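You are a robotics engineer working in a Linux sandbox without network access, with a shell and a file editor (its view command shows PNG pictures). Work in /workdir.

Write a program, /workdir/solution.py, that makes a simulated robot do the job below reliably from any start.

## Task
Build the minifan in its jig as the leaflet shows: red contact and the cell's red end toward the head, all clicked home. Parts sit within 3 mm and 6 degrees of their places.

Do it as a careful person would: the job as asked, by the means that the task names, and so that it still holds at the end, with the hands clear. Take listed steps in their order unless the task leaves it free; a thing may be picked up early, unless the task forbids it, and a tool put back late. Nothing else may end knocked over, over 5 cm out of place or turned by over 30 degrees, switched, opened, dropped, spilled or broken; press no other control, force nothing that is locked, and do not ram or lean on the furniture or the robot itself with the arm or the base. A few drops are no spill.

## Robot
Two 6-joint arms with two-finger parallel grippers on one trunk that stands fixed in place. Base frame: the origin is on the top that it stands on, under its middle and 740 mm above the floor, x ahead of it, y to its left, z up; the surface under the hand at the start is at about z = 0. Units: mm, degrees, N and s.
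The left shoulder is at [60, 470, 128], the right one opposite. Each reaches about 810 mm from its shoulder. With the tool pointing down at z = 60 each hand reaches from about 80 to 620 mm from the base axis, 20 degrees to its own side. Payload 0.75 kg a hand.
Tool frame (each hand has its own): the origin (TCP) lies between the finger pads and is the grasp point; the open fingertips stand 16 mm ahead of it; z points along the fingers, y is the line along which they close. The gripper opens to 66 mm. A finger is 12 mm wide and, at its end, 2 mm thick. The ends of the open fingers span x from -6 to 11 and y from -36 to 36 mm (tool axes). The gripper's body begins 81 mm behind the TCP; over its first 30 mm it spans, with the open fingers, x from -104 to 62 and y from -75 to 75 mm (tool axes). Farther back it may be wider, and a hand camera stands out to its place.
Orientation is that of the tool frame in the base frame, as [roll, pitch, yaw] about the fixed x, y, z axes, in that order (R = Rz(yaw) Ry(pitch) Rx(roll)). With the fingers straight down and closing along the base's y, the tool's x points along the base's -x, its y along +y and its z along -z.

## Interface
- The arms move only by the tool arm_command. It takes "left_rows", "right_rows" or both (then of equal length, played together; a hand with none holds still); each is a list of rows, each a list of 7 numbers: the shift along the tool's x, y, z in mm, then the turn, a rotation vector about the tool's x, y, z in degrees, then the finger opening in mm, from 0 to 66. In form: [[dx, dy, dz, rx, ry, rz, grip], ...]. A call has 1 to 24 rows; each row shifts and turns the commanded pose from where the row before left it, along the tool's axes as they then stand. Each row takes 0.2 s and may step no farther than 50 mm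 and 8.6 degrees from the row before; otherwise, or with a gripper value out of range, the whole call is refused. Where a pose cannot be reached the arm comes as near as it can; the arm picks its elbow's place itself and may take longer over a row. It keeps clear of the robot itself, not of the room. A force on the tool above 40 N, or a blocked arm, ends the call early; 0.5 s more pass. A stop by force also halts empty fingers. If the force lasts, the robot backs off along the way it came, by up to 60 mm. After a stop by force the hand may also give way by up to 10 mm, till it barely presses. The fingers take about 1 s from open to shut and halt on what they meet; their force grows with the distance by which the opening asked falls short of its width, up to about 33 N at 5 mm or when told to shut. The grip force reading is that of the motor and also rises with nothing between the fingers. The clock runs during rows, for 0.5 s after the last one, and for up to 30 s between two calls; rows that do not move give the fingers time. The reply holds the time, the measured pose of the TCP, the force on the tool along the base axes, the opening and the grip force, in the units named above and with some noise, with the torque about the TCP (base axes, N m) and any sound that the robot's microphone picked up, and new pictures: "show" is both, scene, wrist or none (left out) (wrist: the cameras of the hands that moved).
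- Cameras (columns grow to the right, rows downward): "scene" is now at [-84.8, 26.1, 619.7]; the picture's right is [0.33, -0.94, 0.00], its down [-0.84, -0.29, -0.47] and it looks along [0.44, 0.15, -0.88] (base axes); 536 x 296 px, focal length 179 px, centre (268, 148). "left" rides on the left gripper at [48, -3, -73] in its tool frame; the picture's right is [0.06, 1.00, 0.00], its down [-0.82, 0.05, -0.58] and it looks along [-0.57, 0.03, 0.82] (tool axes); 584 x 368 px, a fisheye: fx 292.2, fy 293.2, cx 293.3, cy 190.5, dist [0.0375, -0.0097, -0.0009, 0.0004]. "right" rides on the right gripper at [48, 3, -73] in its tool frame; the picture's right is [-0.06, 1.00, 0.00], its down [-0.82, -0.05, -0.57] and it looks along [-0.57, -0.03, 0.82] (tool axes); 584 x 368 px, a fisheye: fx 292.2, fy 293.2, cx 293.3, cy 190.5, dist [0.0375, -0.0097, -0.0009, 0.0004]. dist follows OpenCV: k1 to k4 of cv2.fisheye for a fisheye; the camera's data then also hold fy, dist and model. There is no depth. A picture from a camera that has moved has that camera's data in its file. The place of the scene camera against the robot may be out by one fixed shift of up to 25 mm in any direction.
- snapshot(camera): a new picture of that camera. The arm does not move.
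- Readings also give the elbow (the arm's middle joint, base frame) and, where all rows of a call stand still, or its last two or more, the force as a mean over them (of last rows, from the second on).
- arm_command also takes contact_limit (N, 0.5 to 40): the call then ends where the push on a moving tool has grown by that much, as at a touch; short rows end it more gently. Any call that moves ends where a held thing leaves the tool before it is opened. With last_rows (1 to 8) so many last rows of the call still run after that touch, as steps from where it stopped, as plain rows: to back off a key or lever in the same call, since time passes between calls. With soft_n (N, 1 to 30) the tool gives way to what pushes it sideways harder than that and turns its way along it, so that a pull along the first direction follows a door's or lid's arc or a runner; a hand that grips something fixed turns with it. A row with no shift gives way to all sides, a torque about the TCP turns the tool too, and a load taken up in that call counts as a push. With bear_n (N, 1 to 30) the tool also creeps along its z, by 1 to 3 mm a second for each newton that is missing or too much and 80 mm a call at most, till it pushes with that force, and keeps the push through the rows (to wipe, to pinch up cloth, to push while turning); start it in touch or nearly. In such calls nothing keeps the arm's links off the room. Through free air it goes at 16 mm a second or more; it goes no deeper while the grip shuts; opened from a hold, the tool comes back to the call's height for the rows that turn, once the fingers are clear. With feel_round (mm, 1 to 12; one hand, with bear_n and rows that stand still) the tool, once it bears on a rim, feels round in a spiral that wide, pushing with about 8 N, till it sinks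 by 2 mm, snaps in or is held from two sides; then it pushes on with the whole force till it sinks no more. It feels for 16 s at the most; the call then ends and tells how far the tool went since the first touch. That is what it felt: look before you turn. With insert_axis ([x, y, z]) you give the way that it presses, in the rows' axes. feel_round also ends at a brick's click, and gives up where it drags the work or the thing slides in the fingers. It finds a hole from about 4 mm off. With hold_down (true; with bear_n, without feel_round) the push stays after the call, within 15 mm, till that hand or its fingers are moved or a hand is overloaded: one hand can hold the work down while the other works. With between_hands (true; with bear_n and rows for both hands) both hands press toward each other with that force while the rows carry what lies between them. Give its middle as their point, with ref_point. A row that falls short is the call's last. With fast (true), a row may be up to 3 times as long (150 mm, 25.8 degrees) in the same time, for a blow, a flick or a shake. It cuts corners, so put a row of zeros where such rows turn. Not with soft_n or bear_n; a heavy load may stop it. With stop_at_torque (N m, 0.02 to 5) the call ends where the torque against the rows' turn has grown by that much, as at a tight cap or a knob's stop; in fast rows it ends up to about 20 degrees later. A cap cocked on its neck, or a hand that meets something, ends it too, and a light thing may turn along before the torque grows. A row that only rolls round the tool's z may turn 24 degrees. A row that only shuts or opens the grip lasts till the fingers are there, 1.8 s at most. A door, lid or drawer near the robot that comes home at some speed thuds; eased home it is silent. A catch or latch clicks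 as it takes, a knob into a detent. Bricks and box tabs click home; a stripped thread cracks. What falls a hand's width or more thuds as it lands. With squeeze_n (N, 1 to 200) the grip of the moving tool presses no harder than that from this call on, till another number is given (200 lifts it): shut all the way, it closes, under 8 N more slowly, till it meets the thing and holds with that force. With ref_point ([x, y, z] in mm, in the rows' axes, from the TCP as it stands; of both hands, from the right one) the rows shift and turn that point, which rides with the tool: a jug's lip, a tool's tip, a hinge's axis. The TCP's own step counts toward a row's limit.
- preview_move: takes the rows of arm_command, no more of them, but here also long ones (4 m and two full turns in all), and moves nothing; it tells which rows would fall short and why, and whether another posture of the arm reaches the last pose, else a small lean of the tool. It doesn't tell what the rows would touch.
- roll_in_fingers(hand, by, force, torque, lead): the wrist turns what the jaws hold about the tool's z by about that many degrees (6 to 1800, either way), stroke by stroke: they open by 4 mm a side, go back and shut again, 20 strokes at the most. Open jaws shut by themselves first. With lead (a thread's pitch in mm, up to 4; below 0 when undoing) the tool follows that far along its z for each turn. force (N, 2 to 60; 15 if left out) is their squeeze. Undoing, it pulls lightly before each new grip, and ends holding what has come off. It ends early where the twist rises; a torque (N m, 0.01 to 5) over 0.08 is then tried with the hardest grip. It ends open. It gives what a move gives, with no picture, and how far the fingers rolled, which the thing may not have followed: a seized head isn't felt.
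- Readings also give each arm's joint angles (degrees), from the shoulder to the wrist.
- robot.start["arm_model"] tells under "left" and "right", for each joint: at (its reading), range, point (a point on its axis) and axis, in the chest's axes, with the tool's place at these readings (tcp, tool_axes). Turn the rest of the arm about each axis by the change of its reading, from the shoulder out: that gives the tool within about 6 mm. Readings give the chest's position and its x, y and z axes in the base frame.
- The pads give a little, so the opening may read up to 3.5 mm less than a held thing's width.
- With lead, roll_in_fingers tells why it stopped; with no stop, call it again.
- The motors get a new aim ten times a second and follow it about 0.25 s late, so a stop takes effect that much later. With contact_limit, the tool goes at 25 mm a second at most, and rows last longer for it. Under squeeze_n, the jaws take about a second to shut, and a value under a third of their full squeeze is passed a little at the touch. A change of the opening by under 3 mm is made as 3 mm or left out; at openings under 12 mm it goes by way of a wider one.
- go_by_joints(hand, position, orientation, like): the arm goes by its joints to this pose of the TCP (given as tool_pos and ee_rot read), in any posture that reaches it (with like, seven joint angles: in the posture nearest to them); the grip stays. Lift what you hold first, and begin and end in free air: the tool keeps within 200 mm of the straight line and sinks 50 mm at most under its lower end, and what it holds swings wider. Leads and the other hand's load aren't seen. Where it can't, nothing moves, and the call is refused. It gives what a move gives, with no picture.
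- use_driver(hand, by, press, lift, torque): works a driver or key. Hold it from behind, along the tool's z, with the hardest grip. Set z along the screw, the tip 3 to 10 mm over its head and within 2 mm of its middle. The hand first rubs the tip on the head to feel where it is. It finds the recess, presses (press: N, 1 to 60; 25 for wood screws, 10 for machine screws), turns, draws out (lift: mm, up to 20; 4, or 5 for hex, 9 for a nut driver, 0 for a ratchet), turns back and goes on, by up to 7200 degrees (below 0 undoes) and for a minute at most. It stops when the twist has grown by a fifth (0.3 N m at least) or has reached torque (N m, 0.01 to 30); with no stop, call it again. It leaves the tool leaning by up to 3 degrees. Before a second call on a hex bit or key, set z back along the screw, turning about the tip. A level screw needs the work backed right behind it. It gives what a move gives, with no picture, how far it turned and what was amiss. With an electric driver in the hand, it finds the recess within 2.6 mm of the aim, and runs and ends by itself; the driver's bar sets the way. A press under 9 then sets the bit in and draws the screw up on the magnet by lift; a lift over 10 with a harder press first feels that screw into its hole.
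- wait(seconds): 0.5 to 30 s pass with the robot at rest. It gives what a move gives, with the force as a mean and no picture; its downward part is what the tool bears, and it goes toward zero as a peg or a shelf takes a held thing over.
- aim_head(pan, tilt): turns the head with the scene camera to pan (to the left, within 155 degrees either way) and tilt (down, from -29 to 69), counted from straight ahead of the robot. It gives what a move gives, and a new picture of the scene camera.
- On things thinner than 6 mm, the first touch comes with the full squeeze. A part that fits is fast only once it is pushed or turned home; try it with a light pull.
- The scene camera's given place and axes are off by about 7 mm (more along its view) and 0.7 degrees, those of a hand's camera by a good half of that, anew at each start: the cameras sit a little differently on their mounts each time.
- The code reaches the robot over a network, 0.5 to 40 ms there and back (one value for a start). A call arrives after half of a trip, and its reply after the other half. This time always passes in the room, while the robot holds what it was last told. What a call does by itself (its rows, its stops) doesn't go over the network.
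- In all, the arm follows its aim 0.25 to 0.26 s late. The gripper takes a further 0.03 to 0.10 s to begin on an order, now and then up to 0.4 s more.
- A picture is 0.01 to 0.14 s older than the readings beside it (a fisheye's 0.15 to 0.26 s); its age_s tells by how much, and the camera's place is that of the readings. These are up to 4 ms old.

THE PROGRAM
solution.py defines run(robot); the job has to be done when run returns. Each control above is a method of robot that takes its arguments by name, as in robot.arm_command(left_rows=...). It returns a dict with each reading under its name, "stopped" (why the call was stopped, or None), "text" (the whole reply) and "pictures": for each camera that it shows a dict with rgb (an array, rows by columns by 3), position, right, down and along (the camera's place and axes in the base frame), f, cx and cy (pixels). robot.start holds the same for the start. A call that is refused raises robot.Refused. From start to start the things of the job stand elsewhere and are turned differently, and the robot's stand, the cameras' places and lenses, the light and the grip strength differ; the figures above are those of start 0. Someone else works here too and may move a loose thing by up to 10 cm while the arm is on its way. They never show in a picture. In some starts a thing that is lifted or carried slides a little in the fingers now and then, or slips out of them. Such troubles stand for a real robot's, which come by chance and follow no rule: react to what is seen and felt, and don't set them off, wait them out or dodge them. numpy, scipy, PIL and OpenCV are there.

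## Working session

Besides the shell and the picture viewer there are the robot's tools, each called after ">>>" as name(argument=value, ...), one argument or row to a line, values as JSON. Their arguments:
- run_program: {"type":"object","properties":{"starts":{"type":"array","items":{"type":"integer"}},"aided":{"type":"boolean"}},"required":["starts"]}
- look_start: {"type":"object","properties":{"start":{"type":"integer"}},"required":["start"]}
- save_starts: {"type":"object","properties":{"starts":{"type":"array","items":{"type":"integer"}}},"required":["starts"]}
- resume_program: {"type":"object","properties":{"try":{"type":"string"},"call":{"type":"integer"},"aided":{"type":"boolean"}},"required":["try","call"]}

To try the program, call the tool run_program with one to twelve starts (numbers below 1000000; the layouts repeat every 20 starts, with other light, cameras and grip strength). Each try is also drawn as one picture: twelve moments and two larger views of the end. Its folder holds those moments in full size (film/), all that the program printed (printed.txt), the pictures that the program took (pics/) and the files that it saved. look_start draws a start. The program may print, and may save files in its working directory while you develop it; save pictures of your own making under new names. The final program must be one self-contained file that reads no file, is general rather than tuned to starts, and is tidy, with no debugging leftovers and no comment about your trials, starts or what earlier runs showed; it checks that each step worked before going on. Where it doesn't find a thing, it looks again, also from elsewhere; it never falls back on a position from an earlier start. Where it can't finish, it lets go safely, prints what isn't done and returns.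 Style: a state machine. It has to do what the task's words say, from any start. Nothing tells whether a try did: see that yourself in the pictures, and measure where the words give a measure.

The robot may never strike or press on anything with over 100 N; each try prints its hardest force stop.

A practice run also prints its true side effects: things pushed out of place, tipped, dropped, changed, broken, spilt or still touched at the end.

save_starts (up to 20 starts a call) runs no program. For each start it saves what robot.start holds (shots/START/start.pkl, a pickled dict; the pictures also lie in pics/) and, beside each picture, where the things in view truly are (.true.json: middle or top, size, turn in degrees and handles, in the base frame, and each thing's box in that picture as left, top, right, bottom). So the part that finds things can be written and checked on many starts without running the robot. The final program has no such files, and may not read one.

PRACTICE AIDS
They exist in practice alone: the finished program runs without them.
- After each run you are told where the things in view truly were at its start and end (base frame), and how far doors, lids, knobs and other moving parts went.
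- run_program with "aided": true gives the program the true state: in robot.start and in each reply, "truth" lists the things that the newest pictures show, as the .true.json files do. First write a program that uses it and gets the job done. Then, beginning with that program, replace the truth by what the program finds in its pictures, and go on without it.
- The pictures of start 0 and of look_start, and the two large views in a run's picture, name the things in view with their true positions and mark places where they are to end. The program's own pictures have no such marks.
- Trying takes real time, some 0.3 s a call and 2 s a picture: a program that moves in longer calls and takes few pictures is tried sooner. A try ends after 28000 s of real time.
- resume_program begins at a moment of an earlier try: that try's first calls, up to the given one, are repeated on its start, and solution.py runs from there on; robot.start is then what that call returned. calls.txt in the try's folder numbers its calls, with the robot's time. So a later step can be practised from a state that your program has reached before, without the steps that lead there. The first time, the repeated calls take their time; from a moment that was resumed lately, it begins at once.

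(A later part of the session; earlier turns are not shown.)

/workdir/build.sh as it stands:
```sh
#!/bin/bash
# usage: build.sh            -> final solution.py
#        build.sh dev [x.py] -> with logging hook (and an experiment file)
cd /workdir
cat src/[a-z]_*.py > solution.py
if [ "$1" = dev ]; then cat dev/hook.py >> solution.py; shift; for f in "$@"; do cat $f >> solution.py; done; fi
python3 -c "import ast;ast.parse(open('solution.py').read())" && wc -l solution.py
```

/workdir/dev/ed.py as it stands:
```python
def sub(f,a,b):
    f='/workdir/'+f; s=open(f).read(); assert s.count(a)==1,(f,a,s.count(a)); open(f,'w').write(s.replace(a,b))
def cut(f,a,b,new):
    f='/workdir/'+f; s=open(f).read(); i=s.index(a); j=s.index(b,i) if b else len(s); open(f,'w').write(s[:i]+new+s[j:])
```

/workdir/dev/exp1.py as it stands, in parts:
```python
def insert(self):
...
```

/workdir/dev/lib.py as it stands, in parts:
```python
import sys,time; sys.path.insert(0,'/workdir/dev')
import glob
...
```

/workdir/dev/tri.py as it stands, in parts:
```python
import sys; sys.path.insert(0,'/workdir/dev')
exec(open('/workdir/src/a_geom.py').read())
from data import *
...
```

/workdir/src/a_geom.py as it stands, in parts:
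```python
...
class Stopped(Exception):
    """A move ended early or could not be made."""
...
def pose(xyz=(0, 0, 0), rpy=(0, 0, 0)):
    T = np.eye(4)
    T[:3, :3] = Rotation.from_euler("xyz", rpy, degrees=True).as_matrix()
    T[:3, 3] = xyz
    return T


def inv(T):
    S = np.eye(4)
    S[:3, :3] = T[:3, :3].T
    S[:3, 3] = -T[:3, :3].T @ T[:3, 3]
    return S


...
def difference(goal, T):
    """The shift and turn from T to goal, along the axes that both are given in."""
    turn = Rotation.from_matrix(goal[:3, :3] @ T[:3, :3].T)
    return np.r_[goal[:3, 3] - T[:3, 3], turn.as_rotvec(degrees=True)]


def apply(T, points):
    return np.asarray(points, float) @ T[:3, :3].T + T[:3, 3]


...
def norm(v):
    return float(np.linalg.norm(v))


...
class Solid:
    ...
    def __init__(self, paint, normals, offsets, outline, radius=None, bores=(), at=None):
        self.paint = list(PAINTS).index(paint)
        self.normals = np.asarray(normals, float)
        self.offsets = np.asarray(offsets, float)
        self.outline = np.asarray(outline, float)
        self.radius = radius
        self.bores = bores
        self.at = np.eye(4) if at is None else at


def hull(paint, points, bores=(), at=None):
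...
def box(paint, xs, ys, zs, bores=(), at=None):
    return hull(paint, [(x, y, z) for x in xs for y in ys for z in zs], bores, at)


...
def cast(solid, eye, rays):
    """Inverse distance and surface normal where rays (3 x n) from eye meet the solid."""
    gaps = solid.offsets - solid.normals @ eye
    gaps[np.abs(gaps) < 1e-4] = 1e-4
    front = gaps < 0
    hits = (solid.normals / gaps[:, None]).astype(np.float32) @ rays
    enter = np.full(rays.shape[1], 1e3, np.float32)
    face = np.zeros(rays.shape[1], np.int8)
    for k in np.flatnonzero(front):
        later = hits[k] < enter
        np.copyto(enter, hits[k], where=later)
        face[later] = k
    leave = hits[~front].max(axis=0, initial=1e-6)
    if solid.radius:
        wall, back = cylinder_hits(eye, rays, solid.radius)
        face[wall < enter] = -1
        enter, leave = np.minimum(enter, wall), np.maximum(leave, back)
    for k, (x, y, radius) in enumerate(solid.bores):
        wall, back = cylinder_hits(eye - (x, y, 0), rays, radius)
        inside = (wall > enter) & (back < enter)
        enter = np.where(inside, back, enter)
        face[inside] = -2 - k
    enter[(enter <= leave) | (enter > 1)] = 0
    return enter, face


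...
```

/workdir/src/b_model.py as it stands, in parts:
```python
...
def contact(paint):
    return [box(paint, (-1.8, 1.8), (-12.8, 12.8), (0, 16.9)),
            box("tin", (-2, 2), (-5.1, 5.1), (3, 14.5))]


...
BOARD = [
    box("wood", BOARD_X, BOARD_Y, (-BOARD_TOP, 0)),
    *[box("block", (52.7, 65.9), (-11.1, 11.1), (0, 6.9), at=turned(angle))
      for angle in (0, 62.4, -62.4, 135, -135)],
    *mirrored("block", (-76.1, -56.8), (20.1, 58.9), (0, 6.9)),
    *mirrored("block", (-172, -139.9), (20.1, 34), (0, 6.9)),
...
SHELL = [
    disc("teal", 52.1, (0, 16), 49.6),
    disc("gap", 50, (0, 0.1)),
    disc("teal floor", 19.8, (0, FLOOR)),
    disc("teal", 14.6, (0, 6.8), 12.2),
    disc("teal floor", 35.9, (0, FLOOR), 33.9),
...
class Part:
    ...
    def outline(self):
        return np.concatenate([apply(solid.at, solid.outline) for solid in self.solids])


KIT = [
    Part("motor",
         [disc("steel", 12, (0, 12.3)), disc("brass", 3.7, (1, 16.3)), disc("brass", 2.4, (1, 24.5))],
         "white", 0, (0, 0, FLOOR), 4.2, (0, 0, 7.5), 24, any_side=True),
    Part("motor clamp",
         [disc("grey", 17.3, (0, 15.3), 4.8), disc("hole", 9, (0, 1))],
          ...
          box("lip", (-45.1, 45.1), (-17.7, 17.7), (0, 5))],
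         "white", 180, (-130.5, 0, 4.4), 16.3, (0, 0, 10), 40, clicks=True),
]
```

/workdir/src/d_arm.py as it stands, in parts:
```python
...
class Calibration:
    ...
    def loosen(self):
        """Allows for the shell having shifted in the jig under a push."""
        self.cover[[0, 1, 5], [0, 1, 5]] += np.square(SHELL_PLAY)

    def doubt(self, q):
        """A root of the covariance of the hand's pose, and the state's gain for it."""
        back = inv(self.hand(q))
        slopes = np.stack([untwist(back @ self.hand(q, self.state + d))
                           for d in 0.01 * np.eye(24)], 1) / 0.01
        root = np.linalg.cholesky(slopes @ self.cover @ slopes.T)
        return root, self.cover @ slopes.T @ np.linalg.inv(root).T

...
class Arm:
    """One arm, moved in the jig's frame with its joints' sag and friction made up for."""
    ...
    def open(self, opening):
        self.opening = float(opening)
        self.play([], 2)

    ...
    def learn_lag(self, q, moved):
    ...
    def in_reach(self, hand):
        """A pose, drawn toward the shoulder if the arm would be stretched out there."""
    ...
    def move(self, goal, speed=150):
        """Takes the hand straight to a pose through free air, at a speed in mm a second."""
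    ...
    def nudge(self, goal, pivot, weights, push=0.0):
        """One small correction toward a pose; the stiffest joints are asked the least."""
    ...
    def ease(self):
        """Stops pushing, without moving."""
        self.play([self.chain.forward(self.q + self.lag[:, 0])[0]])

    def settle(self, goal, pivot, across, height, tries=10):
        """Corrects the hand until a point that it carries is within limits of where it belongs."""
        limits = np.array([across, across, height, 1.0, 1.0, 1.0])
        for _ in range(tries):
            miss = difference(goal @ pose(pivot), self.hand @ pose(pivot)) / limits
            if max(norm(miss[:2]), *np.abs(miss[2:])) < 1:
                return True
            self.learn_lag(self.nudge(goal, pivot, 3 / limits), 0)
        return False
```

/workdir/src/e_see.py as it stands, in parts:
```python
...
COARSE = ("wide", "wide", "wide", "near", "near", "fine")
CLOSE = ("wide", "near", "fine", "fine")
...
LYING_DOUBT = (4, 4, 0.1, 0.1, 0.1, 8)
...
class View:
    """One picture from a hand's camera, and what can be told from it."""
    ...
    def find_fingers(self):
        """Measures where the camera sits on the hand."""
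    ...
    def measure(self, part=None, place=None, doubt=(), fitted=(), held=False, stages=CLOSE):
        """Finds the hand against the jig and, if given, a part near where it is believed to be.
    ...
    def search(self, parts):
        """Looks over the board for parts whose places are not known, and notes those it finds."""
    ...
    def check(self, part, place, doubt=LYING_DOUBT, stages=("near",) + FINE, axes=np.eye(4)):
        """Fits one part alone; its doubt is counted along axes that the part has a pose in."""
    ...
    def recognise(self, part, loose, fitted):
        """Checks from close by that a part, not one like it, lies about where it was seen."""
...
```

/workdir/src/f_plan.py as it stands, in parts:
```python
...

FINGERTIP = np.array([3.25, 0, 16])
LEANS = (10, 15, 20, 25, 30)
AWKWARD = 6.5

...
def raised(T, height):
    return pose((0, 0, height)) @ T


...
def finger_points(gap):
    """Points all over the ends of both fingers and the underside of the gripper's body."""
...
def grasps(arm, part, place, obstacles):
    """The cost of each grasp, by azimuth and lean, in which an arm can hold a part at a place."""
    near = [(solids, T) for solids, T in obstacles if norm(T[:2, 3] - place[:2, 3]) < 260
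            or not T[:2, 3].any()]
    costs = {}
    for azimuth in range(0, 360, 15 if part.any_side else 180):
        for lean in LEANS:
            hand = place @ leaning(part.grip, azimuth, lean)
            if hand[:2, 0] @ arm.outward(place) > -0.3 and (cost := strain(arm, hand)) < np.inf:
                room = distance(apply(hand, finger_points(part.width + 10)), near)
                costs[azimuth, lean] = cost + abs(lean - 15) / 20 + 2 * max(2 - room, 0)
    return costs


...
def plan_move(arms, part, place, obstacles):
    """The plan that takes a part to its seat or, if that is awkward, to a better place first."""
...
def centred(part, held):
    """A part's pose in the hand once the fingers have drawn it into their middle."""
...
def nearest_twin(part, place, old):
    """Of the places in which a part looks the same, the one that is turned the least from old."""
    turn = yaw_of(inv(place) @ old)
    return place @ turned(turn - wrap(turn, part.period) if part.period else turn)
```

```bash
cd /workdir/dev; cat > /tmp/e1.py <<'EOF'
import sys; sys.path.insert(0,'/workdir/dev')
from ed import *
sub('src/a_geom.py','''        self.at = np.eye(4) if at is None else at
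''','''        self.at = np.eye(4) if at is None else at
        self.glossy = False       # whether its faces, seen edge on, mirror what lies behind them
''')
sub('src/a_geom.py','''    enter[(enter <= leave) | (enter > 1)] = 0
''','''    if solid.glossy:
        enter[np.abs(solid.normals[face] * rays.T).sum(1) < 0] = 0
    enter[(enter <= leave) | (enter > 1)] = 0
''')
sub('src/a_geom.py','''        enter[np.abs(solid.normals[face] * rays.T).sum(1) < 0] = 0
''','''        enter[np.abs((solid.normals[face] * rays.T).sum(1)) < 0.25] = 0
''')
sub('src/b_model.py','''    return [box(paint, (-1.8, 1.8), (-12.8, 12.8), (0, 16.9)),
            box("tin", (-2, 2), (-5.1, 5.1), (3, 14.5))]
''','''    plate = box(paint, (-1.8, 1.8), (-12.8, 12.8), (0, 16.9))
    pad = box("tin", (-2, 2), (-5.1, 5.1), (3, 14.5))
    plate.glossy = pad.glossy = True
    return [plate, pad]
''')
sub('src/b_model.py','(-130.5, 0, 4.4), 16.3','(-131.1, 0, 4.4), 16.3')
sub('src/b_model.py','''        return np.concatenate([apply(solid.at, solid.outline) for solid in self.solids])
''','''        return np.concatenate([apply(solid.at, solid.outline) for solid in self.solids])

    @property
    def top(self):
        return self.outline[:, 2].max()
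''')
cut('src/d_arm.py','    def settle(',None,'''    def settle(self, goal, pivot, across, height, tries=14):
        """Corrects the hand until a point that it carries is within limits of where it belongs."""
        limits = np.array([across, across, height, 1.0, 1.0, 1.0])
        for done in range(tries + 1):
            miss = difference(goal @ pose(pivot), self.hand @ pose(pivot)) / limits
            if max(norm(miss[:2]), *np.abs(miss[2:])) < 1 + done / 16:
                return True
            if done < tries:
                self.learn_lag(self.nudge(goal, pivot, 3 / limits), 0)
        return False
''')
sub('src/f_plan.py','''FINGERTIP = np.array([3.25, 0, 16])
''','''FINGERTIP = np.array([3.25, 0, 16])
FINGER_EDGE = np.array([-1.5, 0, 16])     # the lowest edge of a leaning fingertip
''')
cut('src/f_plan.py','    near = [(solids, T)','    costs = {}','')
sub('src/f_plan.py','finger_points(part.width + 10)), near)','finger_points(part.width + 10)), obstacles)')
EOF
python3 /tmp/e1.py; cat > ../src/g_task.py <<'EOF'


# ---------------------------------------------------------------- the job

CARRY_HEIGHT = 60           # clear of the tallest thing on the board
SUNK = 2.5                  # a part this near its seat is past the rim
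PATIENCE = 10               # setbacks that one part may cause
HELD_DOUBT = (0.4, 0.3, 0.2, 0.3, 0.3, 0.5)
SLID_DOUBT = (3, 0.5, 3, 0.5, 6, 1)
SEATED_DOUBT = (1, 1, 1.5, 2, 2, 2)
PARKED = np.array([25.0, -25, 105, 0, 100, 25])
FIRST_LOOKOUTS = [(290, 130), (290, 280), (380, 130), (200, 130), (380, 300), (290, 0)]
LOOKOUTS = [(-130, 200), (-50, 200), (-160, 60), (-50, 320), (-200, 320), (-50, 60), (-230, 170)]
PROBES = [(0, 0), (0, 0), (-0.9, 0), (0.9, 0), (0, 0.9), (0, -0.9), (-1.7, 0), (1.7, 0)]


class Job:
    """The state machine: each state does one step, checks it, and returns the next state."""

    def __init__(self, robot):
        self.arms = [Arm(robot, side) for side in ("left", "right")]
        self.todo = list(KIT)
        self.places = {}        # where the parts lie or sit, in the jig's frame
        self.held = None        # the pose of the current part in the hand
        self.origin = None      # where it was picked up
        self.lost = False       # whether it has just gone missing near the hand
        self.arm = self.plan = None
        self.setbacks = self.jams = 0

    def run(self):
        state = self.find_jig
        while state:
            try:
                state = state()
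            except Stopped as reason:
                state = self.set_back(reason)

    # ---- what is known

    @property
    def part(self):
        return self.todo[0]

    @property
    def fitted(self):
        return [part for part in KIT if part not in self.todo]

    @property
    def height(self):
        """How far the held part is above its goal."""
        return (self.arm.hand @ self.held)[2, 3] - self.plan.goal[2, 3]

    def holding(self):
        return self.arm.opening == 0 and abs(self.arm.gap + 1 - self.part.width) < 3.5

    def obstacles(self):
        parts = [(part.solids, place) for part, place in self.places.items() if part is not self.part]
        return [(BOARD[1:], np.eye(4)), (SHELL, np.eye(4))] + parts

    def lose_track(self, reason):
        """Something has moved, so the places of all loose parts are in doubt."""
        for part in self.todo:
            self.places.pop(part, None)
        self.lost = True
        raise Stopped(reason)

    def lookouts(self):
        """The arms and places to look for a part from, the likeliest first."""
        arms = sorted(self.arms, key=lambda arm: arm is not self.arm)
        x, y = self.arm.hand[:2, 3]
        nearby = [(self.arm, x - 70, y), (self.arm, x, y)] if self.lost else []
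        shift = 12 * (self.setbacks % 4)
        return nearby + [(arm, x + shift, (y - shift) * arm.sign)
                         for places in (LOOKOUTS[:2], LOOKOUTS[2:]) for arm in arms for x, y in places]

    # ---- common moves

    def view(self):
        return View(self.arm, self.places)

    def take_turn(self, arm):
        if self.arm not in (None, arm):
            self.park()
        self.arm = arm

    def park(self):
        self.travel(self.arm.calibration.hand(PARKED))

    def travel(self, goal):
        """Takes the hand up, across and down to a pose, clear of all that is on the board."""
        arm, last = self.arm, self.arm.hand
        least = CARRY_HEIGHT + (0 if self.held is None else self.part.grip[2])
        above = [arm.in_reach(raised(hand, max(least - apply(hand, FINGERTIP)[2], 0)))
                 for hand in (last, goal)]
        for stop in above + [goal]:
            if norm(difference(stop, last)) > 2:
                arm.move(stop)
            last = stop

    def over_goal(self, height):
        """The hand with its part above the goal; after a jam it tries a little to one side."""
        aside = PROBES[self.jams % len(PROBES)] if height > SUNK else (0, 0)
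        return pose((*aside, height)) @ self.plan.goal @ inv(self.held)

    def bear(self, depth, push):
        """Lets the held part sink by up to some depth, pushing with a force if it cannot."""
        limits = np.array([0.4, 0.4, 1, 1, 1, 1])
        self.arm.nudge(self.over_goal(self.height - depth), self.held[:3, 3], 3 / limits, push)

    def push_home(self, depth, forces):
        for force in forces:
            if not self.arm.snapped:
                self.bear(depth, force)
        self.arm.ease()

    def look_at_held(self):
        """Measures the part in the hand; it counts as having slid only if that fits clearly better."""
        if not self.holding():
            raise Stopped(f"the {self.part.name} has left the hand")
        view = self.view()
        sight = view.measure(self.part, self.held, HELD_DOUBT, self.fitted, held=True)
        slid = view.check(self.part, self.arm.hand @ self.held, SLID_DOUBT, CLOSE, self.held)
        if slid.share > max(sight.share + 0.15, 0.6):
            sight.place = inv(self.arm.hand) @ slid.place
        self.held = nearest_twin(self.part, sight.place, self.held)

    # ---- states

    def find_jig(self):
        for self.arm in self.arms:
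            self.park()
        for arm in reversed(self.arms):
            self.take_turn(arm)
            for x, y in FIRST_LOOKOUTS:
                self.travel(inv(arm.calibration.jig) @ pose((x, y * arm.sign, 230), (180, 0, 180)))
                view = self.view()
                if view.find_fingers() and view.find_jig():
                    break
            else:
                print("The jig is not to be seen.")
                return self.give_up
        return self.find_part

    def find_part(self):
        for arm, x, y in self.lookouts():
            if self.part not in self.places:
                self.take_turn(arm)
                self.travel(arm.in_reach(pose((x, y, 190), (180, 0, 180))))
                view = self.view()
                view.measure(fitted=self.fitted, stages=COARSE)
                view.search([part for part in self.todo if part not in self.places])
        self.lost = False
        if self.part not in self.places:
            raise Stopped(f"the {self.part.name} is not to be seen")
        return self.choose_grasp

    def choose_grasp(self):
        self.plan = plan_move(self.arms, self.part, self.places[self.part], self.obstacles())
        if self.plan is None:
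            self.lose_track(f"the {self.part.name} seems to be out of reach")
        self.take_turn(self.plan.arm)
        return self.approach

    def approach(self):
        part, place = self.part, self.places[self.part]
        self.arm.opening = 66.0
        self.travel(self.arm.in_reach(raised(place @ self.plan.grasp, 65)))
        if not self.view().recognise(part, self.todo, self.fitted):
            self.lose_track(f"the {part.name} is not where it was")
        self.places[part] = nearest_twin(part, self.places[part], place)
        shift = difference(self.places[part], place)
        return self.pick if norm(shift[:2]) < 15 and abs(shift[5]) < 15 else self.choose_grasp

    def pick(self):
        part, arm, grasp = self.part, self.arm, self.plan.grasp
        arm.opening = part.width + 14.0
        for height in (part.top - part.grip[2] + 8, 1.5):
            goal = raised(self.places[part] @ grasp, height)
            arm.move(goal, 50)
            arm.settle(goal, FINGERTIP, 2, 3, 3)
            sight = self.view().measure(part, self.places[part], LYING_DOUBT, self.fitted)
            if sight.share < 0.45:
                self.lose_track(f"the {part.name} is not between the fingers")
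            self.places[part] = nearest_twin(part, sight.place, self.places[part])
        if not arm.settle(self.places[part] @ grasp, FINGERTIP, 1, 0.9):
            raise Stopped(f"the fingers do not come to rest round the {part.name}")
        arm.open(0)
        if not self.holding():
            self.lose_track(f"the fingers missed the {part.name}")
        self.origin, self.jams = self.places.pop(part), 0
        self.held = centred(part, inv(arm.hand) @ self.origin)
        arm.move(raised(arm.hand, 12), 30)
        return self.carry

    def carry(self):
        self.travel(self.over_goal(self.plan.mouth + 14))
        return self.align

    def align(self):
        for height, across in ((6, 1.0), (2.5, 0.5)):
            self.look_at_held()
            self.arm.settle(self.over_goal(self.plan.mouth + height), self.held[:3, 3], across, 1.5)
        return self.lower

    def lower(self):
        self.arm.snapped, push = False, 0
        while self.height > SUNK and not self.arm.snapped:
            before = self.height
            self.bear(min(3, before - 1), push)
            push = push + 2 if before - self.height < 0.4 else max(push - 2, 0)
            if push > 8:
                self.jams += 1
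                raise Stopped(f"the {self.part.name} does not go in")
        return self.press

    def press(self):
        clicks = self.part.clicks and self.plan.final
        self.push_home(0.5, range(3, 31, 3) if clicks else (2, 4, 6))
        return self.release

    def release(self):
        arm, part = self.arm, self.part
        arm.open(part.width + 9)
        self.held, self.places[part] = None, self.plan.goal
        arm.calibration.loosen()
        arm.move(raised(arm.hand, 22), 50)
        return self.press_on_top if part.clicks and self.plan.final and not arm.snapped else self.verify

    def press_on_top(self):
        """Pushes a part home with the fingertips, as the grip alone could not."""
        arm, part = self.arm, self.part
        touch = pose((0, 0, part.top))
        touch[:3, :3] = self.plan.grasp[:3, :3]
        self.held, self.jams = inv(touch @ pose(-FINGER_EDGE)), 0
        arm.open(0.55 * part.width)
        arm.settle(self.over_goal(6), FINGER_EDGE, 1, 2)
        self.push_home(2, [0, 0, *range(0, 37, 3)])
        self.held = None
        arm.move(raised(arm.hand, 15), 50)
        arm.open(part.width + 9)
        return self.verify

    def verify(self):
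        part, goal = self.part, self.plan.goal
        sight = self.view().measure(part, goal, SEATED_DOUBT, self.fitted)
        place = nearest_twin(part, sight.place, goal)
        if not self.plan.final:
            return self.choose_grasp
        seated = sight.share > 0.3 and norm(difference(place, goal)[:3]) < 3
        if self.arm.snapped if part.clicks else seated:
            self.todo.pop(0)
            self.setbacks = 0
            return self.find_part if self.todo else self.finish
        if sight.share <= 0.3:
            self.lose_track(f"the {part.name} is not in its place")
        self.places[part] = place
        return self.set_back(f"the {part.name} is not home", self.pick)

    def set_back(self, reason, remedy=None):
        print(f"Setback: {reason}.")
        self.setbacks += 1
        return (remedy or self.recover) if self.setbacks <= PATIENCE else self.give_up

    def recover(self):
        arm = self.arm
        if self.held is not None and self.holding():
            if norm(difference(self.over_goal(0), arm.hand)[:2]) > 10:
                return self.carry
            if arm.snapped and self.height < SUNK:
                return self.release
            arm.move(self.over_goal(self.plan.mouth + 8), 30)
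            return self.align
        self.lost |= self.held is not None
        self.held = None
        arm.open(min(max(arm.gap + 9, 20), 66))
        return self.find_part

    def give_up(self):
        """Puts back what is in the hand, moves clear and says what is left to do."""
        with suppress(Stopped):
            if self.held is not None and self.holding():
                self.travel(raised(self.origin @ inv(self.held), 10))
                self.arm.move(self.origin @ inv(self.held), 15)
        with suppress(Stopped):
            self.held = None
            self.arm.open(min(self.arm.gap + 9, 66))
            self.park()
        print("Not fitted: " + ", ".join(part.name for part in self.todo) + ".")
        return None

    def finish(self):
        with suppress(Stopped):
            self.park()
        print("The minifan is built.")
        return None


def run(robot):
    Job(robot).run()
EOF
cd ..; sed -i '1i from contextlib import suppress' src/a_geom.py; ./build.sh dev; cd dev; export OMP_NUM_THREADS=1 OPENBLAS_NUM_THREADS=1; cat t9.py | head -20; time python3 t9.py | head -30
```

```text
1549 solution.py
from lib import *
st=pickle.load(open('../shots/0/start.pkl','rb'))
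arms=[Arm(Still(st),s) for s in ('left','right')]
for Y in (75,25):
    for a in arms: a.calibration=Calibration(a.chain,pose((447,Y,21)))
    for k,p in enumerate(KIT):
        t=time.time(); place=pose((*HOME[p],0))
        ob=[(BOARD[1:],np.eye(4)),(SHELL,np.eye(4))]+[(o.solids,pose((*HOME[o],0)) if j>k else pose(o.seat)) for j,o in enumerate(KIT) if o is not p]
        out=f'{Y} {p.name:14s}'
        for a in arms:
            b=best_plan([a],p,place,seats(p),ob)
            if b:
                room=distance(apply(b.goal@b.grasp,finger_points(p.width+10)),ob)
                out+=f' {a.side} c={b.cost:.1f} room={room:.1f} az={np.degrees(np.arctan2(b.grasp[1,0],b.grasp[0,0])):.0f} lean={180-tilt_of(b.grasp):.0f} yaw={yaw_of(b.goal):.0f} {a.posture(place@b.grasp).round(0)} {a.posture(b.goal@b.grasp).round(0)}'
        print(out,'%.1f'%(time.time()-t))
75 motor          left c=0.5 room=3.0 az=-15 lean=15 yaw=0 [  47.   10.  116.  -12.   42. -140.] [  49.   35.   75.  -10.   58. -142.] 2.3
75 motor clamp    left c=0.7 room=4.5 az=-75 lean=15 yaw=0 [ 27.   3. 126.  17.  42. 120.] [ 42.  35.  75.  10.  58. 143.] 2.2
75 rotor          left c=0.6 room=10.5 az=-75 lean=15 yaw=0 [ 25.  22.  97.  15.  52. 122.] [ 42.  34.  73.   9.  61. 144.] 4.2
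75 grille         left c=0.7 room=5.9 az=-75 lean=15 yaw=0 [  7.  12. 108.  17.  55. 103.] [ 42.  33.  72.   9.  62. 144.] 2.2
75 centre cap     left c=0.6 room=3.9 az=-0 lean=15 yaw=0 [  27.   -8.  140.  -12.   35. -144.] [  50.   35.   68.  -12.   68. -126.] 2.2
75 circuit board  left c=0.8 room=2.4 az=-0 lean=15 yaw=0 [  60.    4.  124.  -19.   45. -107.] [  57.   29.   85.  -15.   59. -117.] 0.2
75 button         left c=0.7 room=3.9 az=-15 lean=15 yaw=0 [  50.   -9.  141.  -14.   37. -135.] [  55.   26.   87.  -12.   55. -134.] 2.4
75 switch cover   right c=7.8 room=4.9 az=0 lean=30 yaw=0 [  55.   40.   70.  -30.   55. -111.] [  69.   57.   37.  -29.   76. -106.] 0.3
75 red contact    left c=2.7 room=2.0 az=0 lean=20 yaw=0 [  70.   47.   54.  -20.   73. -106.] [  61.   26.   91.  -21.   55. -108.] right c=7.0 room=1.7 az=0 lean=30 yaw=0 [ 69.  27.  93. -35.  54. -91.] [  71.   54.   43.  -29.   75. -103.] 0.3
75 black contact  right c=3.8 room=2.5 az=0 lean=20 yaw=0 [  60.   16.  107.  -23.   49. -105.] [  75.   50.   48.  -20.   78. -102.] 0.2
75 cell           right c=5.5 room=1.8 az=0 lean=20 yaw=0 [  38.   16.  108.  -19.   41. -130.] [  71.   54.   41.  -19.   79. -106.] 0.2
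75 strap eye      right c=4.5 room=1.5 az=0 lean=20 yaw=0 [  54.    4.  126.  -25.   41. -109.] [  76.   49.   49.  -20.   77. -101.] 0.2
75 battery lid    right c=4.7 room=4.9 az=0 lean=25 yaw=0 [  49.   25.   94.  -26.   46. -116.] [  73.   51.   46.  -25.   76. -102.] 0.2
25 motor          left c=1.1 room=3.0 az=-15 lean=15 yaw=0 [  52.   16.  107.  -13.   46. -135.] [  52.   43.   59.  -10.   65. -139.] right c=7.2 room=2.9 az=75 lean=30 yaw=0 [ 62.  54.  43.   8.  53. 164.] [ 47.  42.  67.  19.  46. 142.] 2.9
25 motor clamp    left c=1.0 room=4.5 az=-15 lean=15 yaw=0 [  45.    6.  122.  -12.   39. -142.] [  52.   43.   60.  -10.   65. -139.] 2.2
25 rotor          left c=1.4 room=10.1 az=-75 lean=20 yaw=0 [ 29.  24.  94.  19.  48. 123.] [ 45.  38.  67.  12.  58. 146.] 4.3
25 grille         left c=1.5 room=5.8 az=-75 lean=20 yaw=0 [ 12.  13. 108.  23.  52. 104.] [ 45.  37.  65.  11.  60. 146.] 1.9
25 centre cap     left c=1.7 room=3.5 az=-75 lean=20 yaw=0 [ 19.  -2. 135.  27.  39. 104.] [ 45.  37.  65.  11.  60. 146.] 1.9
25 circuit board  left c=0.8 room=2.4 az=-0 lean=15 yaw=0 [  64.   11.  115.  -18.   49. -104.] [  60.   37.   70.  -14.   65. -115.] 0.2
25 button         left c=0.7 room=3.9 az=-15 lean=15 yaw=0 [  56.   -2.  133.  -16.   39. -127.] [  59.   34.   74.  -12.   61. -132.] 1.7
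25 switch cover   right c=2.4 room=4.9 az=-0 lean=15 yaw=0 [  47.   37.   71.  -12.   62. -128.] [  62.   48.   50.  -14.   75. -115.] 0.2
25 red contact    right c=1.9 room=1.9 az=-0 lean=15 yaw=0 [  60.   21.   98.  -16.   54. -111.] [  64.   45.   56.  -14.   73. -112.] 0.1
25 black contact  right c=0.8 room=2.9 az=-0 lean=15 yaw=0 [  54.   11.  115.  -17.   47. -116.] [  71.   39.   67.  -15.   70. -104.] 0.2
25 cell           right c=1.3 room=1.8 az=-0 lean=15 yaw=0 [  30.   14.  110.  -11.   43. -143.] [  68.   42.   62.  -15.   71. -108.] 0.1
25 strap eye      right c=1.5 room=1.8 az=0 lean=10 yaw=0 [  42.    0.  128.  -10.   45. -131.] [  70.   39.   66.  -10.   72. -107.] 0.2
25 battery lid    right c=0.9 room=4.9 az=-0 lean=15 yaw=0 [  41.   23.   96.  -13.   51. -132.] [  68.   41.   63.  -15.   71. -108.] 0.1
real	0m33.544s
user	0m32.970s
sys	0m0.080s
```

```bash
cd /workdir/dev; python3 - <<'EOF'
from ed import *
sub('src/g_task.py','''        self.arm.snapped, push = False, 0
''','''        push = 0
''')
sub('src/g_task.py','''        self.origin, self.jams = self.places.pop(part), 0
''','''        self.origin, self.jams, arm.snapped = self.places.pop(part), 0, False
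''')
EOF
cd ..; ./build.sh dev
```

```text
1549 solution.py
```

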